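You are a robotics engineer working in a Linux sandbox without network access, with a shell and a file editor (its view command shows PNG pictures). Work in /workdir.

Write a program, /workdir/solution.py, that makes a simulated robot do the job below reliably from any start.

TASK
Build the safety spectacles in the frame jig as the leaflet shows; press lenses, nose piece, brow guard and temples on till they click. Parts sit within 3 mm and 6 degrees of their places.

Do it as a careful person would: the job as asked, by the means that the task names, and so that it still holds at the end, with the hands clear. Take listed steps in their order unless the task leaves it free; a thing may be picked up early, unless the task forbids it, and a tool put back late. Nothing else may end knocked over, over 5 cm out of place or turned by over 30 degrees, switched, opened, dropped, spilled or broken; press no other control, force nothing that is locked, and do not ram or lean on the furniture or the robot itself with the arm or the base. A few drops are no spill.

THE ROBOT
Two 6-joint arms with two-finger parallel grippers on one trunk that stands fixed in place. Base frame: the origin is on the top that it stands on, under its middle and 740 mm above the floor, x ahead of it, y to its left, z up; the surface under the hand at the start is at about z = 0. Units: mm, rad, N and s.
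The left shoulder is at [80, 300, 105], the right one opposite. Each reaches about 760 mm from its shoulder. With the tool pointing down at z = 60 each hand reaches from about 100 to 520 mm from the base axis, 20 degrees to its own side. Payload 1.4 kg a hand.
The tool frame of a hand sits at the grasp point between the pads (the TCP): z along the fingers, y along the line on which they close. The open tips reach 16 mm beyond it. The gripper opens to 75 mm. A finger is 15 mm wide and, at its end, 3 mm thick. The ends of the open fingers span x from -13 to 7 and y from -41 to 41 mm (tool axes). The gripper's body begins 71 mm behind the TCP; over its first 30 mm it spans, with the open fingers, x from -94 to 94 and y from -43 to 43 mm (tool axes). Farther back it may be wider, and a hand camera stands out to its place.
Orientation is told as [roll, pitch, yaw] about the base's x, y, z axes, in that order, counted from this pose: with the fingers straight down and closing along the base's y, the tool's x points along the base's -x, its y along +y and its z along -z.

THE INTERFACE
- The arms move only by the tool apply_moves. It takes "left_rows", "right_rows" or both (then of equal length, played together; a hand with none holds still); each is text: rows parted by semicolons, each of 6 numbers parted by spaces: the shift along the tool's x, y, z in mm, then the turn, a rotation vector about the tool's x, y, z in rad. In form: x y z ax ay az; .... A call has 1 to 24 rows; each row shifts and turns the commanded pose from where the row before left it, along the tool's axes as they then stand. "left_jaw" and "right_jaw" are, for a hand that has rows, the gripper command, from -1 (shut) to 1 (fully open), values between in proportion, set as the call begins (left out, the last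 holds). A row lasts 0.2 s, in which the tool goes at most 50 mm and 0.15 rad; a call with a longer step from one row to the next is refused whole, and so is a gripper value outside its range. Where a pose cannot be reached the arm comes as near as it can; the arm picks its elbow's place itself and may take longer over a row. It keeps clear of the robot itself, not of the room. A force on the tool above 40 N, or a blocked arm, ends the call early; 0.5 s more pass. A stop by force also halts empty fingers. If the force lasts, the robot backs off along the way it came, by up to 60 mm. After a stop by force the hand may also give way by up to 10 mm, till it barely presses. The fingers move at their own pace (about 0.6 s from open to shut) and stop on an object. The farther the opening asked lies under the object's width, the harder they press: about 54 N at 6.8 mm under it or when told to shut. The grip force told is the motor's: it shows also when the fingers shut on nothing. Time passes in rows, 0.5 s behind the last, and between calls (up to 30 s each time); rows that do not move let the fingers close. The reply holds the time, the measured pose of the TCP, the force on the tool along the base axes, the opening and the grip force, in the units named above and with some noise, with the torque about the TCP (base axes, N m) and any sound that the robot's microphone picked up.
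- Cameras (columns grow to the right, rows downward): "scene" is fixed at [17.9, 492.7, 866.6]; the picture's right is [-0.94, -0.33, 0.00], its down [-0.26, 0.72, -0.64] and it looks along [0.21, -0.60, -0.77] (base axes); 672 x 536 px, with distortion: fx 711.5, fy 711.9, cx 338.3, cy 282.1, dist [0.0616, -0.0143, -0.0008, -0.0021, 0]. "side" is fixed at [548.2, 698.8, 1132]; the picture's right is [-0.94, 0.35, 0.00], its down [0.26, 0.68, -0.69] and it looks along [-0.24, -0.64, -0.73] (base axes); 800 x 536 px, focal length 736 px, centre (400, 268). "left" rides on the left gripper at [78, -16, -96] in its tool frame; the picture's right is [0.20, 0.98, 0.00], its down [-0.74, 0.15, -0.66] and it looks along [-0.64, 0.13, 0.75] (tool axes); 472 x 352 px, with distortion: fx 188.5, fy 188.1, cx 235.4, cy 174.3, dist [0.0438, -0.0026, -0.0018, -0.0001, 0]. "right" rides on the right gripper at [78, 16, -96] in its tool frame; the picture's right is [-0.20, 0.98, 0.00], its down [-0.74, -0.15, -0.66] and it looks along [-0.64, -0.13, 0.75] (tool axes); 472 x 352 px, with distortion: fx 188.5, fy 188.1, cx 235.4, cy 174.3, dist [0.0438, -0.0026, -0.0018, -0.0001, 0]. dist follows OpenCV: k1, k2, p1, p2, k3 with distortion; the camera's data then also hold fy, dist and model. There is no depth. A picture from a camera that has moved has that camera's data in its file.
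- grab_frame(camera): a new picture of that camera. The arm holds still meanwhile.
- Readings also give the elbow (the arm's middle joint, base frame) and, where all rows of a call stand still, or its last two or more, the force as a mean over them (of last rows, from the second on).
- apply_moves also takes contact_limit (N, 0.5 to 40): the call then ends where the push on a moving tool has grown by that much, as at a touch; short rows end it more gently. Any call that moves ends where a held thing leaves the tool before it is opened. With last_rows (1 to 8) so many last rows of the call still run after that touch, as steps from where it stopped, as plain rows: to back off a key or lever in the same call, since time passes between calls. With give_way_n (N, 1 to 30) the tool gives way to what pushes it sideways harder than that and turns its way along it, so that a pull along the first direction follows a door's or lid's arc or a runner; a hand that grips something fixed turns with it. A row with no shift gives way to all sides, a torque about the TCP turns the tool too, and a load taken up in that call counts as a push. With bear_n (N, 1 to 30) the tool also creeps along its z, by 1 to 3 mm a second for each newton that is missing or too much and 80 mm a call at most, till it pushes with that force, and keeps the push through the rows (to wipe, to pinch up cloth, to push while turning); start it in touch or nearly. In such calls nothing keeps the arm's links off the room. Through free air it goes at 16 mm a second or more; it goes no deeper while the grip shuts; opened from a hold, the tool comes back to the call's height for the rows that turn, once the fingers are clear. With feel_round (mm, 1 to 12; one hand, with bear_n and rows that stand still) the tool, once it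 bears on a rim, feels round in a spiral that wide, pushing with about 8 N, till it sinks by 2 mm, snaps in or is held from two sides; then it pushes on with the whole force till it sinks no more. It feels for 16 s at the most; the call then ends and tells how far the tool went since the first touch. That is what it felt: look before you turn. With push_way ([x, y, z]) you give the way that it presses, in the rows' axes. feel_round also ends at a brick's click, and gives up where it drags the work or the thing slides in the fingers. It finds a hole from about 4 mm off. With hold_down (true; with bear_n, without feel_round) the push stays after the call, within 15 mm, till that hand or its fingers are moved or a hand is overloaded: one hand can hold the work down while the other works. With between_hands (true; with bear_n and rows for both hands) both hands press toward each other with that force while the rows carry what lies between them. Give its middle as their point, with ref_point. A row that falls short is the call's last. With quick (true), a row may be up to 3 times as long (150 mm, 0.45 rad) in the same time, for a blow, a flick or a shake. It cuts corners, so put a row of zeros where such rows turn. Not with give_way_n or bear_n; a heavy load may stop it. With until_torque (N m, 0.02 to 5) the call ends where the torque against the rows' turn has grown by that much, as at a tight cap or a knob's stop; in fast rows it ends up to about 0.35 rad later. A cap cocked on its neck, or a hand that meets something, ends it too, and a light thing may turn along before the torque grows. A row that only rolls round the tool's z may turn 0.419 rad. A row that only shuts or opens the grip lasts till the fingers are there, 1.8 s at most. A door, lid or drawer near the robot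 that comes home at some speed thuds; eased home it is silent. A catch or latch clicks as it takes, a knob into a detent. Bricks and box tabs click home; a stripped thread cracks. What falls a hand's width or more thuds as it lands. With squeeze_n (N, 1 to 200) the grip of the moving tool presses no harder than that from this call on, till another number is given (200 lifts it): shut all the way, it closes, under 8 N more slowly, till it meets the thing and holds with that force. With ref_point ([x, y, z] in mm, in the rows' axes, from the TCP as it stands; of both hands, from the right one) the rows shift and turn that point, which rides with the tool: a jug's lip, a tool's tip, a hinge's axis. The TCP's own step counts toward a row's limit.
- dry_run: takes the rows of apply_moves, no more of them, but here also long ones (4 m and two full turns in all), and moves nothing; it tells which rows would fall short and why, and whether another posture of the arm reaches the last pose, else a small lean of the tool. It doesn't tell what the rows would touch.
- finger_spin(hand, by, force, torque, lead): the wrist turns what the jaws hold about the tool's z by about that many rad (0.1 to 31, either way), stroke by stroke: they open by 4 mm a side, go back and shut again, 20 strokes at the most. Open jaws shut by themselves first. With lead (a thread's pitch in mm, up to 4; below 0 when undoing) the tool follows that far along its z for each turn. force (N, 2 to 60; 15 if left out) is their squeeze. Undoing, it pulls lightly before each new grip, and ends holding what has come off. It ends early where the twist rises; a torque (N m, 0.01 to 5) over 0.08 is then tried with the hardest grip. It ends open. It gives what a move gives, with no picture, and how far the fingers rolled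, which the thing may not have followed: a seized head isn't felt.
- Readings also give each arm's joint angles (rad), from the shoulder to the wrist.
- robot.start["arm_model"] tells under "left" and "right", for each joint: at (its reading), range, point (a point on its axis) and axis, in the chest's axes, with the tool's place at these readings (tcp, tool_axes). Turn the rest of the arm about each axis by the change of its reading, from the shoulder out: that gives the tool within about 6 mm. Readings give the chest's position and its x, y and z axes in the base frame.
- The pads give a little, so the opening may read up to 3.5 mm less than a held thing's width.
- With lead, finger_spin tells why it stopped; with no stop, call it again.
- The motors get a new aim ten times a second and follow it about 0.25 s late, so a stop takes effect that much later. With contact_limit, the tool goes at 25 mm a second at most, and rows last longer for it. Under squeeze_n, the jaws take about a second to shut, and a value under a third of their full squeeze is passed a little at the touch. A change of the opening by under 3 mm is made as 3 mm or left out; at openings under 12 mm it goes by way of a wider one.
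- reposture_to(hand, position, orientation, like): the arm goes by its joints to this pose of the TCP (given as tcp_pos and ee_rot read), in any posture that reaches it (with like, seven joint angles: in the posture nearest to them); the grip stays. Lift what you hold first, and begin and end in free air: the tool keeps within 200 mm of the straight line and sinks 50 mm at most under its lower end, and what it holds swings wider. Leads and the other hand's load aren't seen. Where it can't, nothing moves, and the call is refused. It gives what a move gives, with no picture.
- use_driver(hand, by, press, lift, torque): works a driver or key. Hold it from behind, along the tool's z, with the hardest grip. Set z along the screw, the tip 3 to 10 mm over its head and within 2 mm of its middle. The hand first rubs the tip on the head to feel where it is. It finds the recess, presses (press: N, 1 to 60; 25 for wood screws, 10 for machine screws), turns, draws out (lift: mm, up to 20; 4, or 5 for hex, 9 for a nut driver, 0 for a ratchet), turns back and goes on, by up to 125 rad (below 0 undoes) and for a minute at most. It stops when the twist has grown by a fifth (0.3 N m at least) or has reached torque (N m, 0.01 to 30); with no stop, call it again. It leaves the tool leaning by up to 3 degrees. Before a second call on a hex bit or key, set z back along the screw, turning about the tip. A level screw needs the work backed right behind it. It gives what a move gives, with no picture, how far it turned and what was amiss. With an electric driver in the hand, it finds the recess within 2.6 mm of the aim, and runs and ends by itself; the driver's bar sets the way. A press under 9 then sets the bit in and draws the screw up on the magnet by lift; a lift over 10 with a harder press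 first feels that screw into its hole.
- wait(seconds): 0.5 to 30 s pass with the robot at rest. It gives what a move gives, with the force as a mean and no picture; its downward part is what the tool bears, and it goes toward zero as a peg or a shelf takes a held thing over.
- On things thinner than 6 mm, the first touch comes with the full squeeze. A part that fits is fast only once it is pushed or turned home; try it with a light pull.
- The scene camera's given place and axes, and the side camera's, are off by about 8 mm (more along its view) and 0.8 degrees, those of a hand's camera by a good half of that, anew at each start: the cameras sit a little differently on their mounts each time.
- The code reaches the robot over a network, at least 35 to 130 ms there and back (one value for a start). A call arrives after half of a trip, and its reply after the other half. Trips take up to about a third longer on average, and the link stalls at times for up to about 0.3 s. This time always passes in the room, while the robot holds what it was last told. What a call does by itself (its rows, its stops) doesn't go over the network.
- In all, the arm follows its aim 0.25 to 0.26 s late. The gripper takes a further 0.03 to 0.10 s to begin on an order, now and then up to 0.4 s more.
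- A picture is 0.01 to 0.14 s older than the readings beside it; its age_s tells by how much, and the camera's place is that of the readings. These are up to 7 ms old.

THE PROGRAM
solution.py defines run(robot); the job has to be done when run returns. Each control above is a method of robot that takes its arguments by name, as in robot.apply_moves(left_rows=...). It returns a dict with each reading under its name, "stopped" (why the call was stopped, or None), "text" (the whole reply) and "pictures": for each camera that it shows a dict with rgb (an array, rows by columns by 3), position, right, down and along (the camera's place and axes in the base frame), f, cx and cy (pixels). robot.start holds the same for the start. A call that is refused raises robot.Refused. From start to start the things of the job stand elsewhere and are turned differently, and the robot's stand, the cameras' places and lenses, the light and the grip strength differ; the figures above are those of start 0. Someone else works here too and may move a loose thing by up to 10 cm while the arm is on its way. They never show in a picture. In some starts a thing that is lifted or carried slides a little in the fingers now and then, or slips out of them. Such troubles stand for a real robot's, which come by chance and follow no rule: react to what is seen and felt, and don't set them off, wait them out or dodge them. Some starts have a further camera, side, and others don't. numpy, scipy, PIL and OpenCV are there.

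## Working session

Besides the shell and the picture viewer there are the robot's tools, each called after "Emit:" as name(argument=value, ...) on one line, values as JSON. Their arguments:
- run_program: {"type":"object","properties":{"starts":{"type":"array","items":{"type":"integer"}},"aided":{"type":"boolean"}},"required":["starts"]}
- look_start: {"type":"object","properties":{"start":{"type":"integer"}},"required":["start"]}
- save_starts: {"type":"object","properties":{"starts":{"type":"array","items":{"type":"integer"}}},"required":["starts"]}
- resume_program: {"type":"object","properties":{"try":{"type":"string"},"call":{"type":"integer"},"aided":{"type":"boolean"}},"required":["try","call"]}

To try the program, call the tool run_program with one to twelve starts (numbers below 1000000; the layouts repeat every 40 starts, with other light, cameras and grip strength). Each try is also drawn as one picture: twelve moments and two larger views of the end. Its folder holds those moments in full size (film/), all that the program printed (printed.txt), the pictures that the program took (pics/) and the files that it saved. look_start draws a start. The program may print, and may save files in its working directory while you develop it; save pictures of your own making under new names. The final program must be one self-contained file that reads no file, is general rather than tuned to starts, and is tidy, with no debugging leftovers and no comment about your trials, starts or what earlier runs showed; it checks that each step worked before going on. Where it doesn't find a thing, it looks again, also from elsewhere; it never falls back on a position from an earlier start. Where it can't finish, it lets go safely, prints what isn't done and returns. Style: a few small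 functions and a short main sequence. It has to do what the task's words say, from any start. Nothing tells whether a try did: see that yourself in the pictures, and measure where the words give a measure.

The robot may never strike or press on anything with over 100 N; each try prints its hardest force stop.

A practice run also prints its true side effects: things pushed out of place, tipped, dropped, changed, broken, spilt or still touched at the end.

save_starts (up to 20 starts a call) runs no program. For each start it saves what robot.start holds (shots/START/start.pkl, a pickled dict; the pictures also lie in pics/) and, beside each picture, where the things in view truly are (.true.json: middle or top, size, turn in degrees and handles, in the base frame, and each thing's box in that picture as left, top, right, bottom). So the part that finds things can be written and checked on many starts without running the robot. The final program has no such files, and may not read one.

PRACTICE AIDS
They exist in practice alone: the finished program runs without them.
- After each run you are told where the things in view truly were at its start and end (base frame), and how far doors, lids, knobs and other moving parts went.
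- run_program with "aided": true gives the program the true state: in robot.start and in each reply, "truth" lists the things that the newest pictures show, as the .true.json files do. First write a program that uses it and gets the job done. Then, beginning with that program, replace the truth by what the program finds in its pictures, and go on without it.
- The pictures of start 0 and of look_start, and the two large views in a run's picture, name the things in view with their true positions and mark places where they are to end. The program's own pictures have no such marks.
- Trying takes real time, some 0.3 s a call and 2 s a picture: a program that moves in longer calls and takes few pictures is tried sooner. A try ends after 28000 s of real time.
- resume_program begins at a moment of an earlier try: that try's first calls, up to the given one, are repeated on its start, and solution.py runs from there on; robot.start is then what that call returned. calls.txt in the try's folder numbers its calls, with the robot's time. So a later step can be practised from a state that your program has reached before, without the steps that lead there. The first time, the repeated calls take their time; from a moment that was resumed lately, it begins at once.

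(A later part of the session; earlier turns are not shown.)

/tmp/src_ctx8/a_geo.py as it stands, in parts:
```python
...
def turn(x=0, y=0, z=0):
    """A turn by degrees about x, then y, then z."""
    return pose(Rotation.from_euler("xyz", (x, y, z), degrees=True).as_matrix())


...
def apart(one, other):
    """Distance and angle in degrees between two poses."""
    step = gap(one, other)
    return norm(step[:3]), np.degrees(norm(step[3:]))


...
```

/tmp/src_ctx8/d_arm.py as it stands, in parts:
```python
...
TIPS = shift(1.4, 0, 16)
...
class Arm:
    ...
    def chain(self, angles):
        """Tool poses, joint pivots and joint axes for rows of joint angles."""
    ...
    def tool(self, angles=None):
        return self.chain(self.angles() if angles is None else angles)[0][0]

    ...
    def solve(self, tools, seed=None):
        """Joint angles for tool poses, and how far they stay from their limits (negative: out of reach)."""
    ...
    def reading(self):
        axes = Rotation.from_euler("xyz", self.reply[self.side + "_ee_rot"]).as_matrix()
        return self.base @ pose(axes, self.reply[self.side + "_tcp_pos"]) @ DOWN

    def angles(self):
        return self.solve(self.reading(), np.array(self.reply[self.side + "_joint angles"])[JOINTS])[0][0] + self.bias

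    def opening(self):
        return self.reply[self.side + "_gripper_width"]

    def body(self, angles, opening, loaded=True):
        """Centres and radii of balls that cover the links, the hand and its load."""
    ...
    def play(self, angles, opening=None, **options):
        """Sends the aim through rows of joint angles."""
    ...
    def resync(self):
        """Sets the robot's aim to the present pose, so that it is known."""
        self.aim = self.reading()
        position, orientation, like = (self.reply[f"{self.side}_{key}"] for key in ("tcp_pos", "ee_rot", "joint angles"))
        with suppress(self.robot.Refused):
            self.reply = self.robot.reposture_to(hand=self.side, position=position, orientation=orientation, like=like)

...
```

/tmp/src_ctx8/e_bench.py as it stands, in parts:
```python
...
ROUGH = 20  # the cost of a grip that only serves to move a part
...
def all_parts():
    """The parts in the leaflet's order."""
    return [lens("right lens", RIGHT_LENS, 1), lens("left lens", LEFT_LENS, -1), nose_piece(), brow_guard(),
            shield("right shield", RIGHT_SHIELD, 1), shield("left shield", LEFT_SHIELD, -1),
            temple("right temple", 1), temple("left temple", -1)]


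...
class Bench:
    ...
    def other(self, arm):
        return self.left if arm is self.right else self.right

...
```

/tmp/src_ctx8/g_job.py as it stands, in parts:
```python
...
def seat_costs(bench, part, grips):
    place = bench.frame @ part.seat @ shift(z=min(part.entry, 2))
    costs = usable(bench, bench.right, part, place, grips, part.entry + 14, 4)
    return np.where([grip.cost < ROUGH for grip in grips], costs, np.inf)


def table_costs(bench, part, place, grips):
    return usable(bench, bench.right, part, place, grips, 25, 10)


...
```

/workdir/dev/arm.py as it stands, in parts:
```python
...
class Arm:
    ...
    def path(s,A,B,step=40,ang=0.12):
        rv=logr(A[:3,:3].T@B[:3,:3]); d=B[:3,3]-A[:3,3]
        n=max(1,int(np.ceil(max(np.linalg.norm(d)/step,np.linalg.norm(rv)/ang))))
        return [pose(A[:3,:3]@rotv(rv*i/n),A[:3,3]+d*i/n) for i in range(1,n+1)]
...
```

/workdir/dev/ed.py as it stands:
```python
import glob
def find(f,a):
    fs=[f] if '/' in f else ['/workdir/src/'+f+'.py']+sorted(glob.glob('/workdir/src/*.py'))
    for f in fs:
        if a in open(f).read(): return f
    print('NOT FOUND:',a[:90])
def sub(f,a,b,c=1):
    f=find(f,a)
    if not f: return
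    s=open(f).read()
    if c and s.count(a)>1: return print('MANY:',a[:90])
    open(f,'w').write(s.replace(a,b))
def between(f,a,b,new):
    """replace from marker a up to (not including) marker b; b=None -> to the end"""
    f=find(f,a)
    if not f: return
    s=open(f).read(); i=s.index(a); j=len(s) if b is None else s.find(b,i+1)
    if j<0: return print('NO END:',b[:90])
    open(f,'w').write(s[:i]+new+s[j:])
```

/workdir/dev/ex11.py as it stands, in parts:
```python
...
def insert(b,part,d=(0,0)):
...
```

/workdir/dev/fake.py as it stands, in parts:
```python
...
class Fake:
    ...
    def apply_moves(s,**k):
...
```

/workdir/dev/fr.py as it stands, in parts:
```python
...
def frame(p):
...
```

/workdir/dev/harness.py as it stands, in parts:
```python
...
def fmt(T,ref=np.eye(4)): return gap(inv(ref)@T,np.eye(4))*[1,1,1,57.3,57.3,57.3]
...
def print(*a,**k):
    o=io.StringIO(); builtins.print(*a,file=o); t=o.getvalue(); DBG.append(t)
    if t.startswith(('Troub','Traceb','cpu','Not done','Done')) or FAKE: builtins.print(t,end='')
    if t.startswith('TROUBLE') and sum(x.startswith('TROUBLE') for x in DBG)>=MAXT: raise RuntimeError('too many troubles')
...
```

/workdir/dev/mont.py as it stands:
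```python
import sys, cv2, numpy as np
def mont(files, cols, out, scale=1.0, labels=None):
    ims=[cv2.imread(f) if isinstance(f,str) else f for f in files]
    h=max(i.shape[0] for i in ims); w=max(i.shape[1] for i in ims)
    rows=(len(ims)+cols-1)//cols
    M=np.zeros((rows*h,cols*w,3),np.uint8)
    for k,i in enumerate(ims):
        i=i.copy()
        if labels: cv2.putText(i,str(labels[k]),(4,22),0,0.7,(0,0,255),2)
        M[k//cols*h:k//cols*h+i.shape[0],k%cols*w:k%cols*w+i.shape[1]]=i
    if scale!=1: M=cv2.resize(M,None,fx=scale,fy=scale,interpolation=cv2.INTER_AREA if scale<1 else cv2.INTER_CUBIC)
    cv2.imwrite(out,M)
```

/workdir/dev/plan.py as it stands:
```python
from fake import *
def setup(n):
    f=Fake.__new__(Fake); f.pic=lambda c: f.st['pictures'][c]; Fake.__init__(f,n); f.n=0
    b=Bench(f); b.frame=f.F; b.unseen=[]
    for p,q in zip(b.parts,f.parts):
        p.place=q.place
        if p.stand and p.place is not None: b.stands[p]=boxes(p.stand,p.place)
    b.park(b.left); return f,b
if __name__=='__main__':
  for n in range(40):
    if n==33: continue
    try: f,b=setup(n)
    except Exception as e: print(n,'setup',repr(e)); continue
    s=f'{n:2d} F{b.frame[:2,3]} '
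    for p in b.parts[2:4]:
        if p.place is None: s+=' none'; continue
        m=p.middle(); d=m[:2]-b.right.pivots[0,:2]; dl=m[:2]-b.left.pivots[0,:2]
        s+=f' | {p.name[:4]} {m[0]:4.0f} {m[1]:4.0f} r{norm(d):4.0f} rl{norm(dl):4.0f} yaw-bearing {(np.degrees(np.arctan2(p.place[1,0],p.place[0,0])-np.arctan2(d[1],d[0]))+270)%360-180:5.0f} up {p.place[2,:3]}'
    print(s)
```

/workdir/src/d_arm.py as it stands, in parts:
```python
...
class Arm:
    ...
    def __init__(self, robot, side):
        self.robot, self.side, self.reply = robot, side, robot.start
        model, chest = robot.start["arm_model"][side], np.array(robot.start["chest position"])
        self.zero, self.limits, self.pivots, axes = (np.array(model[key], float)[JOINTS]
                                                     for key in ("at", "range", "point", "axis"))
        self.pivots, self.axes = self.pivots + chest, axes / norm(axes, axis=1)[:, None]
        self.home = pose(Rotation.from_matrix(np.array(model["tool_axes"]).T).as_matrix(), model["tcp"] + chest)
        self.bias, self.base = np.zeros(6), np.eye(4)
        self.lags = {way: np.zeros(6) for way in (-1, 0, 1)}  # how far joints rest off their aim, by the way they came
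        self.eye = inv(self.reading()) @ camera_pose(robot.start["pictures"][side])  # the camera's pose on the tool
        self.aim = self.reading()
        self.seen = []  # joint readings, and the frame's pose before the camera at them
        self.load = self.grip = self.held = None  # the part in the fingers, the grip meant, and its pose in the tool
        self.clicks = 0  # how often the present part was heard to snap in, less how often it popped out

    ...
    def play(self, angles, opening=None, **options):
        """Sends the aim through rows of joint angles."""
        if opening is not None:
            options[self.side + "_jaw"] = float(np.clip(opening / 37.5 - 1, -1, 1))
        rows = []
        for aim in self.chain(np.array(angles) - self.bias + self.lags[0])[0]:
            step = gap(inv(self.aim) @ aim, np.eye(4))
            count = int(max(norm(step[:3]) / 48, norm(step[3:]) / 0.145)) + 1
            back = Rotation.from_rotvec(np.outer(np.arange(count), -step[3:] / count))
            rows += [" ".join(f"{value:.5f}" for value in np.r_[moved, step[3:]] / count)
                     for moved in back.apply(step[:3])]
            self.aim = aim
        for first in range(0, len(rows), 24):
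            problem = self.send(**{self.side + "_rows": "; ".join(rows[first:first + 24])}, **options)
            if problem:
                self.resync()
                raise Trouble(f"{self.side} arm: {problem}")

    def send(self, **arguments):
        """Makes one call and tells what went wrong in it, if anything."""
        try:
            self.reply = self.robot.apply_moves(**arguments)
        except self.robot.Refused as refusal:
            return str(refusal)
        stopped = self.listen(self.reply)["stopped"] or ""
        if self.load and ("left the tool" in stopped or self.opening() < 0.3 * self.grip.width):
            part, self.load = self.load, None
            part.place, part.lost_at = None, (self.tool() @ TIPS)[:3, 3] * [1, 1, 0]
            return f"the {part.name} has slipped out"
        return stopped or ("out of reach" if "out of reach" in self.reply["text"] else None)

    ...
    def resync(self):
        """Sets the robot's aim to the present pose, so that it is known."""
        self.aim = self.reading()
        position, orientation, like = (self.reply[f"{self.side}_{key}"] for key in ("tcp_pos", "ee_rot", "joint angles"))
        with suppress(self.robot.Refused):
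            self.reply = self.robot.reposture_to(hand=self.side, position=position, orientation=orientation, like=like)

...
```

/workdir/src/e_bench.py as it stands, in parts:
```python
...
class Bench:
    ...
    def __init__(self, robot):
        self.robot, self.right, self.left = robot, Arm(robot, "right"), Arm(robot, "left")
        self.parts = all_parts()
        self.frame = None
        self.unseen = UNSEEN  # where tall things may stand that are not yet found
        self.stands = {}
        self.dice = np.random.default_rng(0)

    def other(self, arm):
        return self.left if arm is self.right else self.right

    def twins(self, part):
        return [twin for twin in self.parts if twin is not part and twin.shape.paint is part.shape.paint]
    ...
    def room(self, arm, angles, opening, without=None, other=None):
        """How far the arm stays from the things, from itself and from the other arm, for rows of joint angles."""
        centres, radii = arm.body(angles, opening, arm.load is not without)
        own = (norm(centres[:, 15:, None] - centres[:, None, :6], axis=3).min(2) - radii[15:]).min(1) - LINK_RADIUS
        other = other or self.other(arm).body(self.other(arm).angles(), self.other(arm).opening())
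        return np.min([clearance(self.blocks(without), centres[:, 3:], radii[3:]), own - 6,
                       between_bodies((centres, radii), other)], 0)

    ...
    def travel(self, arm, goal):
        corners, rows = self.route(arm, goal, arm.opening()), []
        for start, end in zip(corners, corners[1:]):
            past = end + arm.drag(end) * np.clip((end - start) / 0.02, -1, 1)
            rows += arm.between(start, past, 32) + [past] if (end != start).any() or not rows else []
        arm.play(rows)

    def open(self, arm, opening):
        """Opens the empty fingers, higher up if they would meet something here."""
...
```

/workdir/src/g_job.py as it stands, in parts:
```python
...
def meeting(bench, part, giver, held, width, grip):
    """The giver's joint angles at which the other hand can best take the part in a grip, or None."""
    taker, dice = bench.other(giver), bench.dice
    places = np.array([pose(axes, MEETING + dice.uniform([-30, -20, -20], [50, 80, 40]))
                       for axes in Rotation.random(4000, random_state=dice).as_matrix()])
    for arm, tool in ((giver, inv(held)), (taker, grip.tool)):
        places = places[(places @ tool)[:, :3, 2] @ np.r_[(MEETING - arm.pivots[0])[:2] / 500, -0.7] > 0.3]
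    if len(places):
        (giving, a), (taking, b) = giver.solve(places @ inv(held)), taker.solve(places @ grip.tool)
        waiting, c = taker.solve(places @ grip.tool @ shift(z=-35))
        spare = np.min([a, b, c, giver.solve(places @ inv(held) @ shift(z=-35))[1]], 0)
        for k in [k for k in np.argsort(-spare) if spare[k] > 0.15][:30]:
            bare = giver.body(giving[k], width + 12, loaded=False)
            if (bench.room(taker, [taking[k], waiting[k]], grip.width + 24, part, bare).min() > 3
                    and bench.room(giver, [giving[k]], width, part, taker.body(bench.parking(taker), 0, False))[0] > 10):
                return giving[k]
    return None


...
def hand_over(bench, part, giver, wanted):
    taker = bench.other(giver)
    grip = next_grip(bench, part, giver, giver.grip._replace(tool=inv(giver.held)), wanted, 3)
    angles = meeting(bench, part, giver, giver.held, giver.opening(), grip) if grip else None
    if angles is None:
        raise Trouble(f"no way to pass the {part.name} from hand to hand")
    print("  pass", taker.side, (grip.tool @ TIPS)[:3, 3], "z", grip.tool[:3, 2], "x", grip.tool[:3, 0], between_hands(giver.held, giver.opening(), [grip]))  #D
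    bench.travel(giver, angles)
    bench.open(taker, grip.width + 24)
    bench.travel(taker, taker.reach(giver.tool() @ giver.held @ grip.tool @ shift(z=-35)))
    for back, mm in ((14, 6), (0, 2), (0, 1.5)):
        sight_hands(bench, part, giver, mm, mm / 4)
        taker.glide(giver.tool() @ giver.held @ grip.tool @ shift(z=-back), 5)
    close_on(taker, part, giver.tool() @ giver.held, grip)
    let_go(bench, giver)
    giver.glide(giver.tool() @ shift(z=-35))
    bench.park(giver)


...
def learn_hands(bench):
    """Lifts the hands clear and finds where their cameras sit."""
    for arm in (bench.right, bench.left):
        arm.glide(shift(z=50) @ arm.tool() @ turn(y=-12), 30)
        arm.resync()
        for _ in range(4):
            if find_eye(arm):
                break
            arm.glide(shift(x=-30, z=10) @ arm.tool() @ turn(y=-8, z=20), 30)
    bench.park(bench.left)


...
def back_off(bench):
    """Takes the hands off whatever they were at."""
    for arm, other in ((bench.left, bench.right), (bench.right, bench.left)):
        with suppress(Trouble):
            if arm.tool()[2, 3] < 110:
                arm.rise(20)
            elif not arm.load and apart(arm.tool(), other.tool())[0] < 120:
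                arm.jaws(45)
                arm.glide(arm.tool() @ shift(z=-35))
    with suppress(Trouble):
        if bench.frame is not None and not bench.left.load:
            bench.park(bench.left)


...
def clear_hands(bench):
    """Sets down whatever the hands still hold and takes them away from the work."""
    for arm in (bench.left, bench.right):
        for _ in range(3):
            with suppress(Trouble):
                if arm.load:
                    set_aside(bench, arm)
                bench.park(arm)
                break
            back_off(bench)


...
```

View /workdir/start0/pics/000_scene.png

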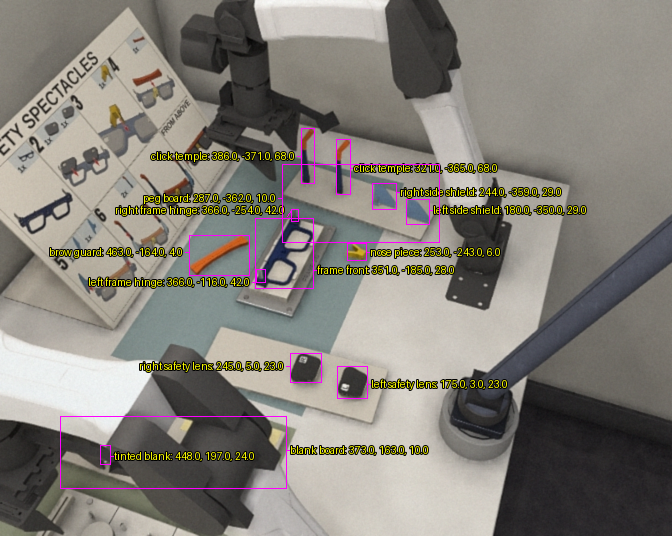

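```bash
cd /workdir && cat dev/plan2.py; ls shots; cat dev/rp.py dev/sn.py dev/lp.py; nproc; free -g
```

```text
from plan import *
import time
for n in map(int,sys.argv[1:]):
    if n in(33,4,10,18): continue
    f,b=setup(n); s=f'{n:2d} '
    for p in b.parts:
        if p.place is None: continue
        here=table_costs(b,p,p.place,p.grips); seat=seat_costs(b,p,p.grips)
        s+=f' | {p.name[:1]}{p.name.split()[1][:3]} {np.isfinite(here).sum():3d} {np.isfinite(seat).sum():3d} {min(99,(here/2+seat).min()):3.1f}'
        p.place=b.frame@p.seat; p.fitted=True
    print(s)
print([len(p.grips) for p in b.parts])
0
1
10
11
12
13
14
15
16
17
18
19
2
20
21
22
23
24
25
26
27
28
29
3
30
31
32
34
35
36
37
38
39
4
5
6
7
8
9
"""rebuild the bench at a picture of a logged run:  b,view=at(L,n)"""
from L import *
def at(L,n):
    st=Still(L[0]['rep']); st.n=n; b=Bench(st); S=[e for e in notes(L,'state') if e['n']<=n]; S=pickle.loads(S[-1]['state']); P={p.name:p for p in b.parts}
    for a,s in zip((b.right,b.left),S['arms']): a.__dict__.update(s); a.load=None
    for p,s in zip(b.parts,S['parts']): p.place,p.fitted,p.handled=s
    b.frame=S['frame']; b.stands={P[k]:v for k,v in S['stands'].items()}; b.unseen=[]
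    for e in L:
        if e.get('n',0)>n: break
        if e['kind'] in('apply_moves','reposture_to'): b.right.reply=b.left.reply=e['rep']
        if e['kind']=='grab_frame': pic=e['rep']['pictures'][e['kw']['camera']]; cam=e['kw']['camera']
        if e['kind']=='note' and e['tag']=='snap' and e['n']<n: b.frame=e['frame']
    for p in b.parts:
        if p.fitted: p.place=b.frame@p.seat
    b.P=P; a=getattr(b,cam,None)
    return b,View(pic,a.tool()@a.eye if a else camera_pose(pic))
"""montage of snaps: python dev/sn.py RUN START [zoom=Z] [n1 n2 ..|list]"""
from L import *
L=log(int(sys.argv[1]),int(sys.argv[2])); N=notes(L,'snap'); P={p.name:p for p in all_parts()}; ims=[]; lab=[]; A=sys.argv[3:]; z=2.5; W=380; bare='bare' in A
for a in A:
    if a.startswith('zoom='): z=float(a[5:])
if 'list' in A: print([(e['n'],e['part'],len(e['views']),e['label']) for e in N]); sys.exit()
want=[]
for a in A:
    if a[0].isdigit(): want+=list(range(int(a.split('-')[0]),int(a.split('-')[-1])+1))
for e in N:
    if e['n'] not in want: continue
    for p in e['views']:
        v=View(p,p['camera']); sh=P[e['part']].shape if e['part'] else FRAME; c=v.project(carry(e['place'],[sh.middle*[1,1,0 if e['part'] else 1]+[0,0,5]]))[0]
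        M=np.array([[z,0,W/2-z*c[0]],[0,z,W/2-z*c[1]]]); im=cv2.warpAffine(p['rgb'][...,::-1],M,(W,W),flags=cv2.INTER_CUBIC); im=(255*(im/255.)**.7).astype(np.uint8)
        hid=v.mask([(finger_solids(w),T) for w,T in e['hands']]); w,T=e['hands'][0]
        for s_,pl,col,h in((sh,e['place'],(0,0,255),hid),(Shape(FRAME.solids+HINGE[1:2]+mirrored(HINGE[1:2])+JIG[2:]),e['frame'],(0,255,0),hid|v.mask([(sh.solids,e['place'])])),(Shape(finger_solids(w),spacing=3),T,(255,255,0),hid*0)):
            for u in ([] if bare else v.outline(s_,pl,h)[1]): x,y=np.round(M@[*u,1]).astype(int); cv2.rectangle(im,(x,y),(x+1,y),col,-1)
        ims.append(im); lab.append(f"{e['n']} {e['label']}")
mont(ims,min(4,len(ims)),'v/s.png',1,lab)
"""logged pictures: python dev/lp.py RUN START n0-n1 .. -> v/s.png"""
from L import *
L=log(int(sys.argv[1]),int(sys.argv[2])); want=[]
for a in sys.argv[3:]: want+=list(range(int(a.split('-')[0]),int(a.split('-')[-1])+1))
E=[e for e in L if e['kind']=='grab_frame' and e['n'] in want]
mont([cv2.resize(e['rep']['pictures'][e['kw']['camera']]['rgb'][...,::-1],(472,352),interpolation=cv2.INTER_AREA) for e in E],min(3,len(E)),'v/s.png',1,[f"{e['n']} {e['kw']['camera']}" for e in E])
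2
               total        used        free      shared  buff/cache   available
Mem:               3           0           2           0           0           3
Swap:              0           0           0
```

```bash
cd /workdir && cat dev/plan.py dev/L.py | head -70; cat > /tmp/e.py <<'EOF'
import sys; sys.path.insert(0,'/workdir/dev')
from ed import *
# 1. aims
sub('d_arm','''        self.aim = self.reading()
        self.seen =''','''        self.aim, self.synced = self.reading(), False  # the pose last sent, and whether the robot still aims at it
        self.other = None
        self.seen =''')
sub('d_arm','''        rows = []
        for aim in self.chain(np.array(angles)''','''        if not self.synced:
            self.resync()
        rows = []
        for aim in self.chain(np.array(angles)''')
sub('d_arm','''            self.reply = self.robot.apply_moves(**arguments)
''','''            self.reply = self.other.reply = self.robot.apply_moves(**arguments)
''')
sub('d_arm','''        """Sets the robot's aim to the present pose, so that it is known."""
        self.aim = self.reading()
''','''        """Sets the robot's aim to the present pose, so that it is known. That shifts the other arm's aim too."""
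        self.aim, self.synced, self.other.synced = self.reading(), True, False
''')
sub('e_bench','''        self.parts = all_parts()
        self.frame = None''','''        self.right.other, self.left.other = self.left, self.right
        self.parts = all_parts()
        self.frame = None''')
sub('e_bench','''    def other(self, arm):
        return self.left if arm is self.right else self.right

''','')
sub('e_bench','self.other(arm).body(self.other(arm).angles(), self.other(arm).opening())','arm.other.body(arm.other.angles(), arm.other.opening())')
sub('e_bench','''        arm.play(rows)
''','''        arm.play(rows)
        arm.synced = False
''')
sub('g_job','taker, dice = bench.other(giver), bench.dice','taker, dice = giver.other, bench.dice')
sub('g_job','taker = bench.other(giver)\n','taker = giver.other\n')
sub('g_job','''    for arm, other in ((bench.left, bench.right), (bench.right, bench.left)):''','''    for arm in (bench.left, bench.right):''')
sub('g_job','apart(arm.tool(), other.tool())[0]','apart(arm.tool(), arm.other.tool())[0]')
sub('g_job','''turn(y=-12), 30)
        arm.resync()
''','''turn(y=-12), 30)
''')
EOF
python /tmp/e.py; grep -n "other(" src/*.py dev/*.py | head
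```

```text
from fake import *
def setup(n):
    f=Fake.__new__(Fake); f.pic=lambda c: f.st['pictures'][c]; Fake.__init__(f,n); f.n=0
    b=Bench(f); b.frame=f.F; b.unseen=[]
    for p,q in zip(b.parts,f.parts):
        p.place=q.place
        if p.stand and p.place is not None: b.stands[p]=boxes(p.stand,p.place)
    b.park(b.left); return f,b
if __name__=='__main__':
  for n in range(40):
    if n==33: continue
    try: f,b=setup(n)
    except Exception as e: print(n,'setup',repr(e)); continue
    s=f'{n:2d} F{b.frame[:2,3]} '
    for p in b.parts[2:4]:
        if p.place is None: s+=' none'; continue
        m=p.middle(); d=m[:2]-b.right.pivots[0,:2]; dl=m[:2]-b.left.pivots[0,:2]
        s+=f' | {p.name[:4]} {m[0]:4.0f} {m[1]:4.0f} r{norm(d):4.0f} rl{norm(dl):4.0f} yaw-bearing {(np.degrees(np.arctan2(p.place[1,0],p.place[0,0])-np.arctan2(d[1],d[0]))+270)%360-180:5.0f} up {p.place[2,:3]}'
    print(s)
import sys,glob,pickle,re,os,json; sys.path.insert(0,'dev')
exec(''.join(open(f).read() for f in sorted(glob.glob('src/*.py'))))
from mont import mont
np.set_printoptions(precision=2,suppress=True,linewidth=170)
def log(run=None,start=None):
    g=sorted(glob.glob('runs/%s_*%s*/log.pkl'%('*' if run is None else '%03d'%run,'' if start is None else 'start%d'%start)))
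    if start is not None: g=[x for x in g if re.search(r'start%d(\D|$)'%start,x)]
    return pickle.load(open(g[-1],'rb'))
class Still:
    def __init__(s,st): s.start=st
def notes(L,tag): return [e for e in L if e['kind']=='note' and e['tag']==tag]
def fmt(T,ref=np.eye(4)): return gap(inv(ref)@T,np.eye(4))*[1,1,1,57.3,57.3,57.3]
def fitsize(im,w,h): s=min(w/im.shape[1],h/im.shape[0]); return cv2.resize(im,None,fx=s,fy=s,interpolation=cv2.INTER_AREA if s<1 else cv2.INTER_CUBIC)
def sview(e,k=0): p=e['views'][k]; v=View(p,p['camera']); v.tool=e['hands'][0][1]; return v
def scover(e,v,extra=[]): return v.mask([(finger_solids(w)+palm_solids(w),T) for w,T in e['hands']]+extra)
def fshow(fit,k=0,z=4,W=380):
    s=fit.sights[k]; v=s.view; pts,nor,ed,cl=fit.matches[k]; pl=s.where(fit.values); c=v.project(carry(pl,[s.shape.middle]))[0]
    if len(pts): c=(v.project(carry(pl,pts)).min(0)+v.project(carry(pl,pts)).max(0))/2
    M=np.array([[z,0,W/2-z*c[0]],[0,z,W/2-z*c[1]]]); im=cv2.warpAffine(v.rgb.clip(0,255).astype(np.uint8)[...,::-1],M,(W,W),flags=cv2.INTER_CUBIC); im=(255*(im/255.)**.7).astype(np.uint8)
    for u,m,c_ in zip(v.project(carry(pl,pts)),fit.misses()[k],cl):
        x,y=np.round(M@[*u,1]).astype(int); cv2.rectangle(im,(x,y),(x+1,y+1),(0,255,0) if abs(m)<.8 and c_>.08 else (0,0,255) if c_>.08 else (255,0,255),-1)
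    return im
DEG=np.array([1,1,1,57.3,57.3,57.3]); snap=lambda *a:None
```

```bash
cd /workdir && cat > /tmp/t.py <<'EOF'
import sys; sys.path.insert(0,'dev')
from plan import *
f,b=setup(int(sys.argv[1]))
for p in b.parts[:5]: p.place=b.frame@p.seat; p.fitted=True
p=b.parts[5]
here=table_costs(b,p,p.place,p.grips); seat=seat_costs(b,p,p.grips)
print(fmt(p.place), fmt(b.frame))
for g,h,s in zip(p.grips,here,seat):
    if g.cost<ROUGH and (h<99 or s<99):
        T=p.place@g.tool; a,sp=b.right.solve(T); S=b.frame@p.seat@g.tool; a2,sp2=b.right.solve(S)
        print((g.tool@TIPS)[:3,3],'z',T[:3,2],'x',T[:3,0],'%5.1f %5.1f'%(h,s),a[0],sp, sp2)
EOF
python /tmp/t.py 0 | cut -c1-200 | head -70
```

```text
[ 192.95 -353.28    8.     -0.     -0.    -95.01] [ 351.   -185.      0.      0.      0.    -90.01]
[-5. -2. 26.] z [ 0. -0. -1.] x [-1.    0.09 -0.  ]   inf   1.4 [-0.29 -0.3   2.38  1.06  1.57 -0.2 ] [0.32] [0.27]
[-5. -2. 26.] z [-0.5   0.04 -0.87] x [-0.86  0.08  0.5 ]   7.7   inf [-0.22  0.26  2.08  1.32  1.64 -0.12] [0.21] [-0.49]
[-5. -2. 26.] z [ 0.94 -0.08 -0.34] x [-0.34  0.03 -0.94]   inf   9.7 [-2.17 -0.44  2.94  1.58  0.61 -2.6 ] [-0.54] [0.06]
[-5. -2. 26.] z [ 0.86 -0.08 -0.5 ] x [-0.5   0.04 -0.87]   inf   7.2 [-1.66 -1.1   2.86  1.39  0.52 -1.57] [-0.16] [0.22]
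[-5. -2. 26.] z [ 0.76 -0.07 -0.64] x [-0.64  0.06 -0.77]   inf   5.8 [-1.06 -1.33  2.82  1.06  0.88 -0.76] [-0.12] [0.38]
[-5. -2. 26.] z [ 0.64 -0.06 -0.77] x [-0.76  0.07 -0.64]   inf   4.6 [-0.69 -1.18  2.76  0.95  1.2  -0.49] [-0.06] [0.55]
[-5. -2. 26.] z [ 0.5  -0.04 -0.87] x [-0.86  0.08 -0.5 ]   inf   3.6 [-0.5  -0.95  2.68  0.93  1.37 -0.36] [0.02] [0.73]
[-5. -2. 26.] z [ 0.34 -0.03 -0.94] x [-0.94  0.08 -0.34]   inf   2.7 [-0.39 -0.73  2.58  0.95  1.47 -0.29] [0.12] [0.67]
[-5. -2. 26.] z [ 0.17 -0.02 -0.98] x [-0.98  0.09 -0.17]   inf   1.9 [-0.33 -0.51  2.48  1.    1.53 -0.24] [0.22] [0.47]
[-5. -8. 18.] z [-0.34  0.03 -0.94] x [-0.94  0.08  0.34]  12.7   inf [-0.24  0.07  2.22  1.19  1.62 -0.15] [0.34] [-0.11]
[-5. -8. 18.] z [-0.5   0.04 -0.87] x [-0.86  0.08  0.5 ]   5.8   inf [-0.23  0.25  2.12  1.28  1.64 -0.12] [0.25] [-0.38]
[-5. -8. 18.] z [ 0.86 -0.08 -0.5 ] x [-0.5   0.04 -0.87]   inf   7.9 [-1.82 -0.94  2.88  1.47  0.55 -1.89] [-0.18] [0.19]
[-5. -8. 18.] z [ 0.76 -0.07 -0.64] x [-0.64  0.06 -0.77]   inf   6.9 [-1.19 -1.32  2.84  1.13  0.82 -0.9 ] [-0.14] [0.35]
[-5. -8. 18.] z [ 0.64 -0.06 -0.77] x [-0.76  0.07 -0.64]   inf   6.2 [-0.75 -1.21  2.79  0.98  1.16 -0.54] [-0.09] [0.52]
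[-5. -8. 18.] z [ 0.5  -0.04 -0.87] x [-0.86  0.08 -0.5 ]   inf   5.9 [-0.53 -0.99  2.71  0.93  1.36 -0.39] [-0.01] [0.69]
[-5. -8. 18.] z [ 0.34 -0.03 -0.94] x [-0.94  0.08 -0.34]   inf   6.5 [-0.41 -0.75  2.62  0.94  1.46 -0.3 ] [0.08] [0.7]
[ -5. -20.  10.] z [ 0. -0. -1.] x [-1.    0.09 -0.  ]   inf   4.4 [-0.31 -0.36  2.49  1.02  1.57 -0.22] [0.21] [0.36]
[ -5. -20.  10.] z [ 0.86 -0.08 -0.5 ] x [-0.5   0.04 -0.87]   inf   8.3 [-2.12 -0.67  2.91  1.56  0.68 -2.35] [-0.29] [0.15]
[ -5. -20.  10.] z [ 0.76 -0.07 -0.64] x [-0.64  0.06 -0.77]   inf   7.1 [-1.48 -1.21  2.85  1.29  0.72 -1.29] [-0.15] [0.3]
[ -5. -20.  10.] z [ 0.64 -0.06 -0.77] x [-0.76  0.07 -0.64]   inf   6.1 [-0.9  -1.25  2.81  1.06  1.09 -0.68] [-0.11] [0.46]
[ -5. -20.  10.] z [ 0.5  -0.04 -0.87] x [-0.86  0.08 -0.5 ]   inf   5.2 [-0.6  -1.05  2.75  0.98  1.32 -0.45] [-0.05] [0.63]
[ -5. -20.  10.] z [ 0.34 -0.03 -0.94] x [-0.94  0.08 -0.34]   inf   4.5 [-0.45 -0.81  2.67  0.96  1.45 -0.34] [0.03] [0.74]
[ -5. -20.  10.] z [ 0.17 -0.02 -0.98] x [-0.98  0.09 -0.17]   inf   4.0 [-0.36 -0.58  2.58  0.97  1.52 -0.27] [0.12] [0.55]
[ -5.  -13.6   5. ] z [-0. -0. -1.] x [ 0.09  1.   -0.  ]   7.7   inf [-0.67 -0.44  2.55  1.03  1.57  0.98] [0.15] [0.03]
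[ -5.  -13.6   5. ] z [-0. -0. -1.] x [-0.09 -1.    0.  ]   8.7   7.3 [-0.02 -0.57  2.61  1.1   1.57 -1.5 ] [0.09] [0.39]
[ -5.  -13.6   5. ] z [ 0.02  0.17 -0.98] x [0.09 0.98 0.17]   8.6   8.7 [-0.83 -0.29  2.51  1.04  1.44  0.82] [0.19] [0.12]
[ -5.  -13.6   5. ] z [ 0.02  0.17 -0.98] x [-0.09 -0.98 -0.17]   9.3   8.0 [-0.27 -0.55  2.58  1.14  1.4  -1.76] [0.12] [0.52]
[ -5.  -13.6   5. ] z [ 0.03  0.34 -0.94] x [0.08 0.94 0.34]  11.1   9.2 [-0.94 -0.12  2.45  1.07  1.34  0.69] [0.25] [0.19]
[ -5.  -13.6   5. ] z [ 0.03  0.34 -0.94] x [-0.08 -0.94 -0.34]   inf   8.9 [-0.51 -0.45  2.54  1.2   1.25 -2.02] [0.04] [0.63]
[ -5.  -13.6   5. ] z [ 0.04  0.5  -0.87] x [0.08 0.86 0.5 ]   inf  11.7 [-1.02  0.07  2.39  1.11  1.27  0.57] [0.31] [0.26]
[ -5.  -13.6   5. ] z [ 0.04  0.5  -0.87] x [-0.08 -0.86 -0.5 ]   inf  10.0 [-0.71 -0.3   2.49  1.28  1.15 -2.26] [-0.2] [0.73]
[ -5.  -13.6   5. ] z [-0.06 -0.64 -0.77] x [-0.07 -0.76  0.64]  13.8   inf [ 0.66  0.04  2.57  1.05  2.06 -0.69] [0.13] [-0.22]
[ -5.  -13.6   5. ] z [-0.02 -0.17 -0.98] x [-0.09 -0.98  0.17]  12.4   8.6 [ 0.22 -0.5   2.62  1.07  1.74 -1.25] [0.08] [0.26]
```

```bash
cd /workdir && for s in 5 8 17; do echo "--- $s"; grep -n "^==\|FITTED\|Trouble" runs/025_start$s/dbg.txt | tr '\n' ';' | cut -c1-1500; echo; done; for s in 5 8 17; do echo "--- $s"; awk '/== brow guard/,/== right shield/' runs/025_start$s/dbg.txt | grep "landed\|load\|hands\|pass\|Trouble\|closed" | sed 's/  */ /g' | cut -c1-210 | head -24; done
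```

```text
--- 5
40:== right lens call 65 t 95.3;81:FITTED right lens 118;82:== left lens call 118 t 214.5;128:FITTED left lens 170;129:== nose piece call 170 t 287.7;140:Trouble 193: the fingers missed the nose piece.;166:Trouble 227: right arm: the nose piece has slipped out.;216:FITTED nose piece 292;217:== brow guard call 292 t 480.8;275:Trouble 389: the brow guard is not home.;321:FITTED brow guard 446;322:== right shield call 446 t 709.8;368:FITTED right shield 496;369:== left shield call 496 t 788.3;414:Trouble 543: the left shield is not home.;485:FITTED left shield 614;486:== right temple call 614 t 994.4;517:FITTED right temple 654;518:== left temple call 654 t 1055.1;558:FITTED left temple 708;

--- 8
40:== right lens call 73 t 119.4;83:FITTED right lens 129;84:== left lens call 129 t 248.6;85:Trouble 129: no grip on the left lens that suits its seat.;86:Trouble 130: no grip on the left lens that suits its seat.;87:Trouble 131: no grip on the left lens that suits its seat.;88:Trouble 132: no grip on the left lens that suits its seat.;89:== nose piece call 133 t 261.9;140:FITTED nose piece 196;141:== brow guard call 196 t 357.3;201:Trouble 297: the brow guard is not home.;301:FITTED brow guard 441;302:== right shield call 441 t 734.1;350:FITTED right shield 485;351:== left shield call 485 t 802.8;415:FITTED left shield 572;416:== right temple call 572 t 965.2;447:FITTED right temple 608;448:== left temple call 608 t 1020.4;478:FITTED left temple 647;

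--- 17
40:== right lens call 65 t 98.2;83:FITTED right lens 117;84:== left lens call 117 t 216.8;121:FITTED left lens 166;122:== nose piece call 166 t 285.2;170:Trouble 246: the nose piece is not home.;217:FITTED nose piece 313;218:== brow guard call 313 t 520.6;277:FITTED brow guard 412;278:== right shield call 412 t 680.9;314:FITTED right shield 447;315:== left shield call 447 t 739.3;378:FITTED left shield 505;379:== right temple call 505 t 840.3;410:FITTED right temple 539;411:== left temple call 539 t 892.6;441:FITTED left temple 574;

--- 5
 closed 304 right 10.7 miss [-0.05 -0.06 0.08 -0.24 0.52 0.36]
 pass left [-42. 0. 6.] z [0.98 0. 0.17] x [ 0.17 0. -0.98] [25.1]
 hands 311 slid [-0.4 -0.04 0.02 0.36 -1.55 -0.08] left [-1.64 9.11 1.07 -0.38 -0.75 -0.69] [0.93 0.97 0.9 0. ] [ 70 148 54 0]
 hands 314 slid [ 0.14 0.06 -0.03 0.37 -0.17 -0.2 ] left [-0.84 -0.55 0.01 -0.17 0.01 -0.32] [0.78 0.93 0.98 0. ] [ 50 143 55 0]
 hands 317 slid [-0.63 -0.34 -0.31 0.18 0.42 -0.17] left [-0.33 -0.39 -0.32 -0.02 0.06 -0.06] [0.65 0.95 0.98 0. ] [ 30 138 53 0]
 closed 320 left 7.3 miss [-2.21 -2.36 0.11 0.88 -0.19 0.16]
 pass right [22. 0. 6.] z [ 0. 0. -1.] x [1. 0. 0.] [36.22]
 hands 328 slid [ 2.53 1.09 -1.25 0.03 -1.15 0.06] left [-2.49 5.85 -2.27 -0.32 0.68 2.05] [0.93 1. 1. 0. ] [128 131 18 0]
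 hands 331 slid [ 0.22 0.03 -0.4 0.06 0.02 -0.02] left [ 0.68 0.53 -0.42 0.03 -0.04 -0.03] [0.91 0.99 0.52 0. ] [118 110 36 0]
 hands 334 slid [ 0.1 -0.06 -0.24 0.01 -0.11 0.04] left [-0.09 0.18 0.13 -0.03 0.02 0.03] [0.83 0.99 0.54 0. ] [101 105 49 0]
 closed 337 right 7.4 miss [ 2.84 1.61 1.68 -0.24 0.22 0.05]
 load 342 [-0.15 -0.54 -0.17 -0.07 0.06 -0.09] [0.91] [41] [0.15] off [-6.39 -5.01 25.25 -0.11 0.96 0.55]
 load 344 [-0.09 0.02 -0.06 -0.03 0.05 -0. ] [0.98] [57] [0.17] off [ 4.87 1.22 16.42 1.09 1.11 -0.36]
 load 347 [-0.01 0.02 -0.03 -0.03 0.04 -0. ] [1.] [58] [0.19] off [ 1.34 1.87 15.18 1.01 2.15 -0.46]
 landed (2.7, 0) 354 [ 3.3 -1.06 -0.27 -0.88 0.54 -0.5 ] F [-0.6, -0.5, 3.8] w 7.4
 load 355 [ 0.02 -0.05 -0.01 -0.03 0.02 0.06] [0.93] [40] [0.09] off [ 3.56 -0.66 0.39 -0.94 0.37 -0.74]
 load 358 [ 0.01 0.04 -0.02 -0.04 0.04 -0.02] [0.98] [57] [0.2] off [ 0.31 0.32 13.77 0.93 1.14 0.38]
 load 361 [ 0. -0.01 -0.02 -0.04 0.04 0.03] [1.] [58] [0.2] off [-1.42 0.77 13.67 1.08 1.58 -0.08]
 landed [0. 0.] 366 [ 0.66 -1.53 -0.4 -0.62 0.2 -0. ] F [-1.2, -0.1, 3.9] w 7.4
 load 367 [ 0.09 -0.05 0.02 -0.01 0.03 -0.02] [0.95] [39] [0.07] off [ 0.55 -0.97 0.14 -0.67 0.09 -0.09]
Trouble 389: the brow guard is not home.
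 closed 403 right 7.2 miss [-0.58 -0.53 -1.22 0.27 -0.03 0.13]
 load 406 [ 0.23 0.11 0.12 0.08 0.06 -0.23] [1.] [73] [-0.11] off [-3.61 0.91 21.09 0.34 0.18 0.89]
 load 408 [ 0.04 0.02 0.04 0.06 0.04 -0. ] [0.96] [68] [-0.09] off [ 3.58 1.37 14.98 0.98 0.51 -0. ]
--- 8
 closed 210 right 10.8 miss [ 0.65 -1.58 1.36 -0.09 0.68 -0.01]
 pass left [22. 0. 6.] z [-0.98 0. 0.17] x [-0.17 0. -0.98] [20.51]
 hands 217 slid [ 0.17 0.17 -1.34 -0.09 0.66 0.36] left [-1.14 -0.03 2.2 -0.08 -0.73 0.38] [0.78 0.87 0.76 0.92] [102 144 47 23]
 hands 220 slid [-1.25 0.1 -1.02 -0.07 -0.18 -0.28] left [-0.17 -0.33 -0.58 0.03 0.18 -0.01] [0.6 0.93 0.83 0.83] [ 55 138 49 20]
 hands 223 slid [-0.61 0.47 -0.05 -0.16 0.06 0. ] left [ 0.22 -0.14 0.32 -0.07 0.12 -0.05] [0.58 0.98 0.81 0.95] [ 25 151 48 38]
 closed 226 left 7.6 miss [ 1.32 5.04 0.63 -1.21 0.25 -0.16]
 pass right [-27. 0. 6.] z [ 0. 0. -1.] x [1. 0. 0.] [39.51]
 hands 234 slid [-0.16 0.09 -2.3 0.39 0.33 -0.06] left [-3.7 1.91 -6.51 1.67 -0.22 -0.56] [0.96 0.88 0. 0.84] [122 87 0 21]
 hands 237 slid [-0.1 0.1 0.17 0.1 0.08 0.05] left [ 0.68 -0.54 0.29 0.07 -0.09 -0.03] [0.85 0.98 0.08 0.88] [108 79 1 22]
 hands 240 slid [-0.24 0.05 0.42 -0.03 0.1 0.06] left [-0.32 -0.51 0.31 0.01 -0.02 -0.05] [0.83 0.97 0.04 0.78] [101 61 1 21]
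 closed 243 right 7.6 miss [-0.97 1.62 -0.38 -0.31 -0.28 -0.12]
 load 250 [-0.01 -1.05 -0.25 -0.03 -0.04 0.2 ] [0.95] [80] [0.45] off [-0.55 -2.55 22.11 -0.57 -0.23 -0.4 ]
 load 252 [-0.07 0.02 -0.1 -0.12 0.03 0.11] [0.96] [99] [0.4] off [ 3.63 1.64 15.45 1.12 0.78 -0.42]
 load 255 [-0.02 0.01 -0.08 -0.1 0.03 0.01] [0.92] [95] [0.38] off [ 1.4 -0.57 14.55 0.62 1.57 -0.6 ]
 landed (2.7, 0) 260 [ 3.53 -1.76 -2.42 -1.83 -0.19 0.27] F [-1.2, -0.4, 0.0] w 7.6
 load 261 [-0.03 -0.07 -0.09 -0.04 0. -0.01] [0.67] [53] [0.29] off [ 3.44 -0.84 -1.76 -1.8 -0.34 0.16]
 load 264 [-0.02 0.09 -0.06 -0.07 -0. 0.05] [0.96] [101] [0.35] off [-0.96 0.78 13.43 1.12 1.01 -0.31]
 load 265 [-0.03 0.01 -0.07 -0.06 -0.01 -0. ] [0.96] [100] [0.33] off [-0.92 0.77 13.46 1.08 1.01 -0.28]
 landed [0. 0.] 273 [ 0.07 -2.63 -0.85 -1.54 0.04 -0.29] F [-1.6, -0.9, 4.9] w 7.6
 load 274 [-0.07 -0.05 -0.12 -0.04 -0.01 -0. ] [0.7] [47] [0.25] off [-0.64 -2.52 0.1 -1.52 -0.06 0.11]
Trouble 297: the brow guard is not home.
 closed 311 right 10.8 miss [ 1.2 0.41 1. -0.43 0.48 0.21]
 pass left [42. 0. 6.] z [-0.94 0. -0.34] x [ 0.34 0. -0.94] [23.12]
 hands 318 slid [ 0.49 0.22 -0.9 0.01 -0.03 0.41] left [ 6.4 -1.35 4.23 -1.41 1.16 0.12] [0.84 0.68 0.65 0.22] [103 34 80 5]
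--- 17
 closed 326 right 10.8 miss [0.17 0.53 1.49 0.18 0.4 0.07]
 pass left [-42. 0. 6.] z [0.5 0. 0.87] x [ 0.87 0. -0.5 ] [21.97]
 hands 333 slid [ 0.42 -0.12 -0.58 0.49 -0.49 -0.12] left [-6.6 -3.21 0.9 1.16 -0.81 -0.12] [0.89 0.92 0.89 0.81] [ 72 206 41 22]
 hands 336 slid [ 0.15 0.02 -0.33 0.19 0.13 -0.13] left [-1.44 -1.79 0.76 -0.08 -0.09 -0. ] [0.8 0.94 0.85 0.8 ] [ 61 131 40 59]
 hands 339 slid [-0.02 0.17 0.04 0.16 -0.01 0.12] left [ 0.26 0.25 0.19 0.06 0.01 -0.08] [0.9 0.95 0.83 1. ] [ 55 135 39 34]
 closed 342 left 7.2 miss [-0.9 -0.61 0.27 0.05 -0.13 0.09]
 pass right [27. 0. 6.] z [ 0.17 0. -0.98] x [0.98 0. 0.17] [33.86]
 hands 350 slid [ 0.17 -0.07 0.56 -0.34 -0.51 -0.03] left [ 2.09 4.61 -1.54 0.24 0. -0.01] [0.97 1. 0.5 0. ] [36 34 6 0]
 hands 353 slid [ 0.77 -0.04 0.67 -0.25 -0.22 -0.05] left [-0.65 0.1 -1.21 0.05 0.06 -0.13] [0.93 1. 0.94 0. ] [27 24 17 0]
 hands 356 slid [-0.1 -0.03 0.13 -0.09 -0.7 -0.01] left [-0.64 -0.14 0.47 -0.02 0.01 -0.09] [0.92 1. 0.79 0. ] [33 16 26 0]
 closed 359 right 7.6 miss [ 1.15 -0.39 0.52 -0.01 -0.01 0.03]
 load 364 [-0.7 0.24 -0.3 -0.08 0.03 0.11] [0.98] [41] [-0.14] off [-9.36 -2.34 22.05 0.04 0.59 -0.24]
 load 366 [-0.11 0.23 -0.02 0.02 0.04 0.07] [1.] [53] [-0.04] off [ 2.71 1.71 15.73 1.55 0.99 0.13]
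 load 369 [-0.03 0.01 -0.01 0.04 0.04 -0.02] [1.] [54] [-0.02] off [ 1.67 0.96 15.74 1.64 1.18 0.12]
 landed (2.7, 0) 377 [ 3.42 0.95 3.65 0.06 -0.32 0.18] F [-1.2, 0.3, 4.8] w 7.6
 load 378 touch [ 0.41 -0.02 -0.95 -0.05 -0.17 0.26] [0.92] [47] [0.] off [ 3.68 1.54 5.28 0.01 -0.33 -0.52]
 load 381 [ 0.07 0.14 0.06 0.08 0.06 -0.26] [1.] [51] [-0.09] off [ 0.25 0.03 15.16 1.23 1.03 0.28]
 load 384 [-0.05 0.01 -0.01 0.04 0.05 -0.07] [1.] [50] [-0.1] off [-1.59 2.07 14.27 1.86 1.3 0.34]
 landed [0. 0.] 392 [ 0.32 -0.3 -0.19 -0.83 -0.66 0.47] F [-3.0, -1.8, 4.1] w 7.6
 load 393 [-0.04 -0.01 -0.03 -0.07 -0.01 0.17] [0.9] [38] [0.08] off [ 0.45 0.21 0.56 -0.84 -0.86 -0.18]
```

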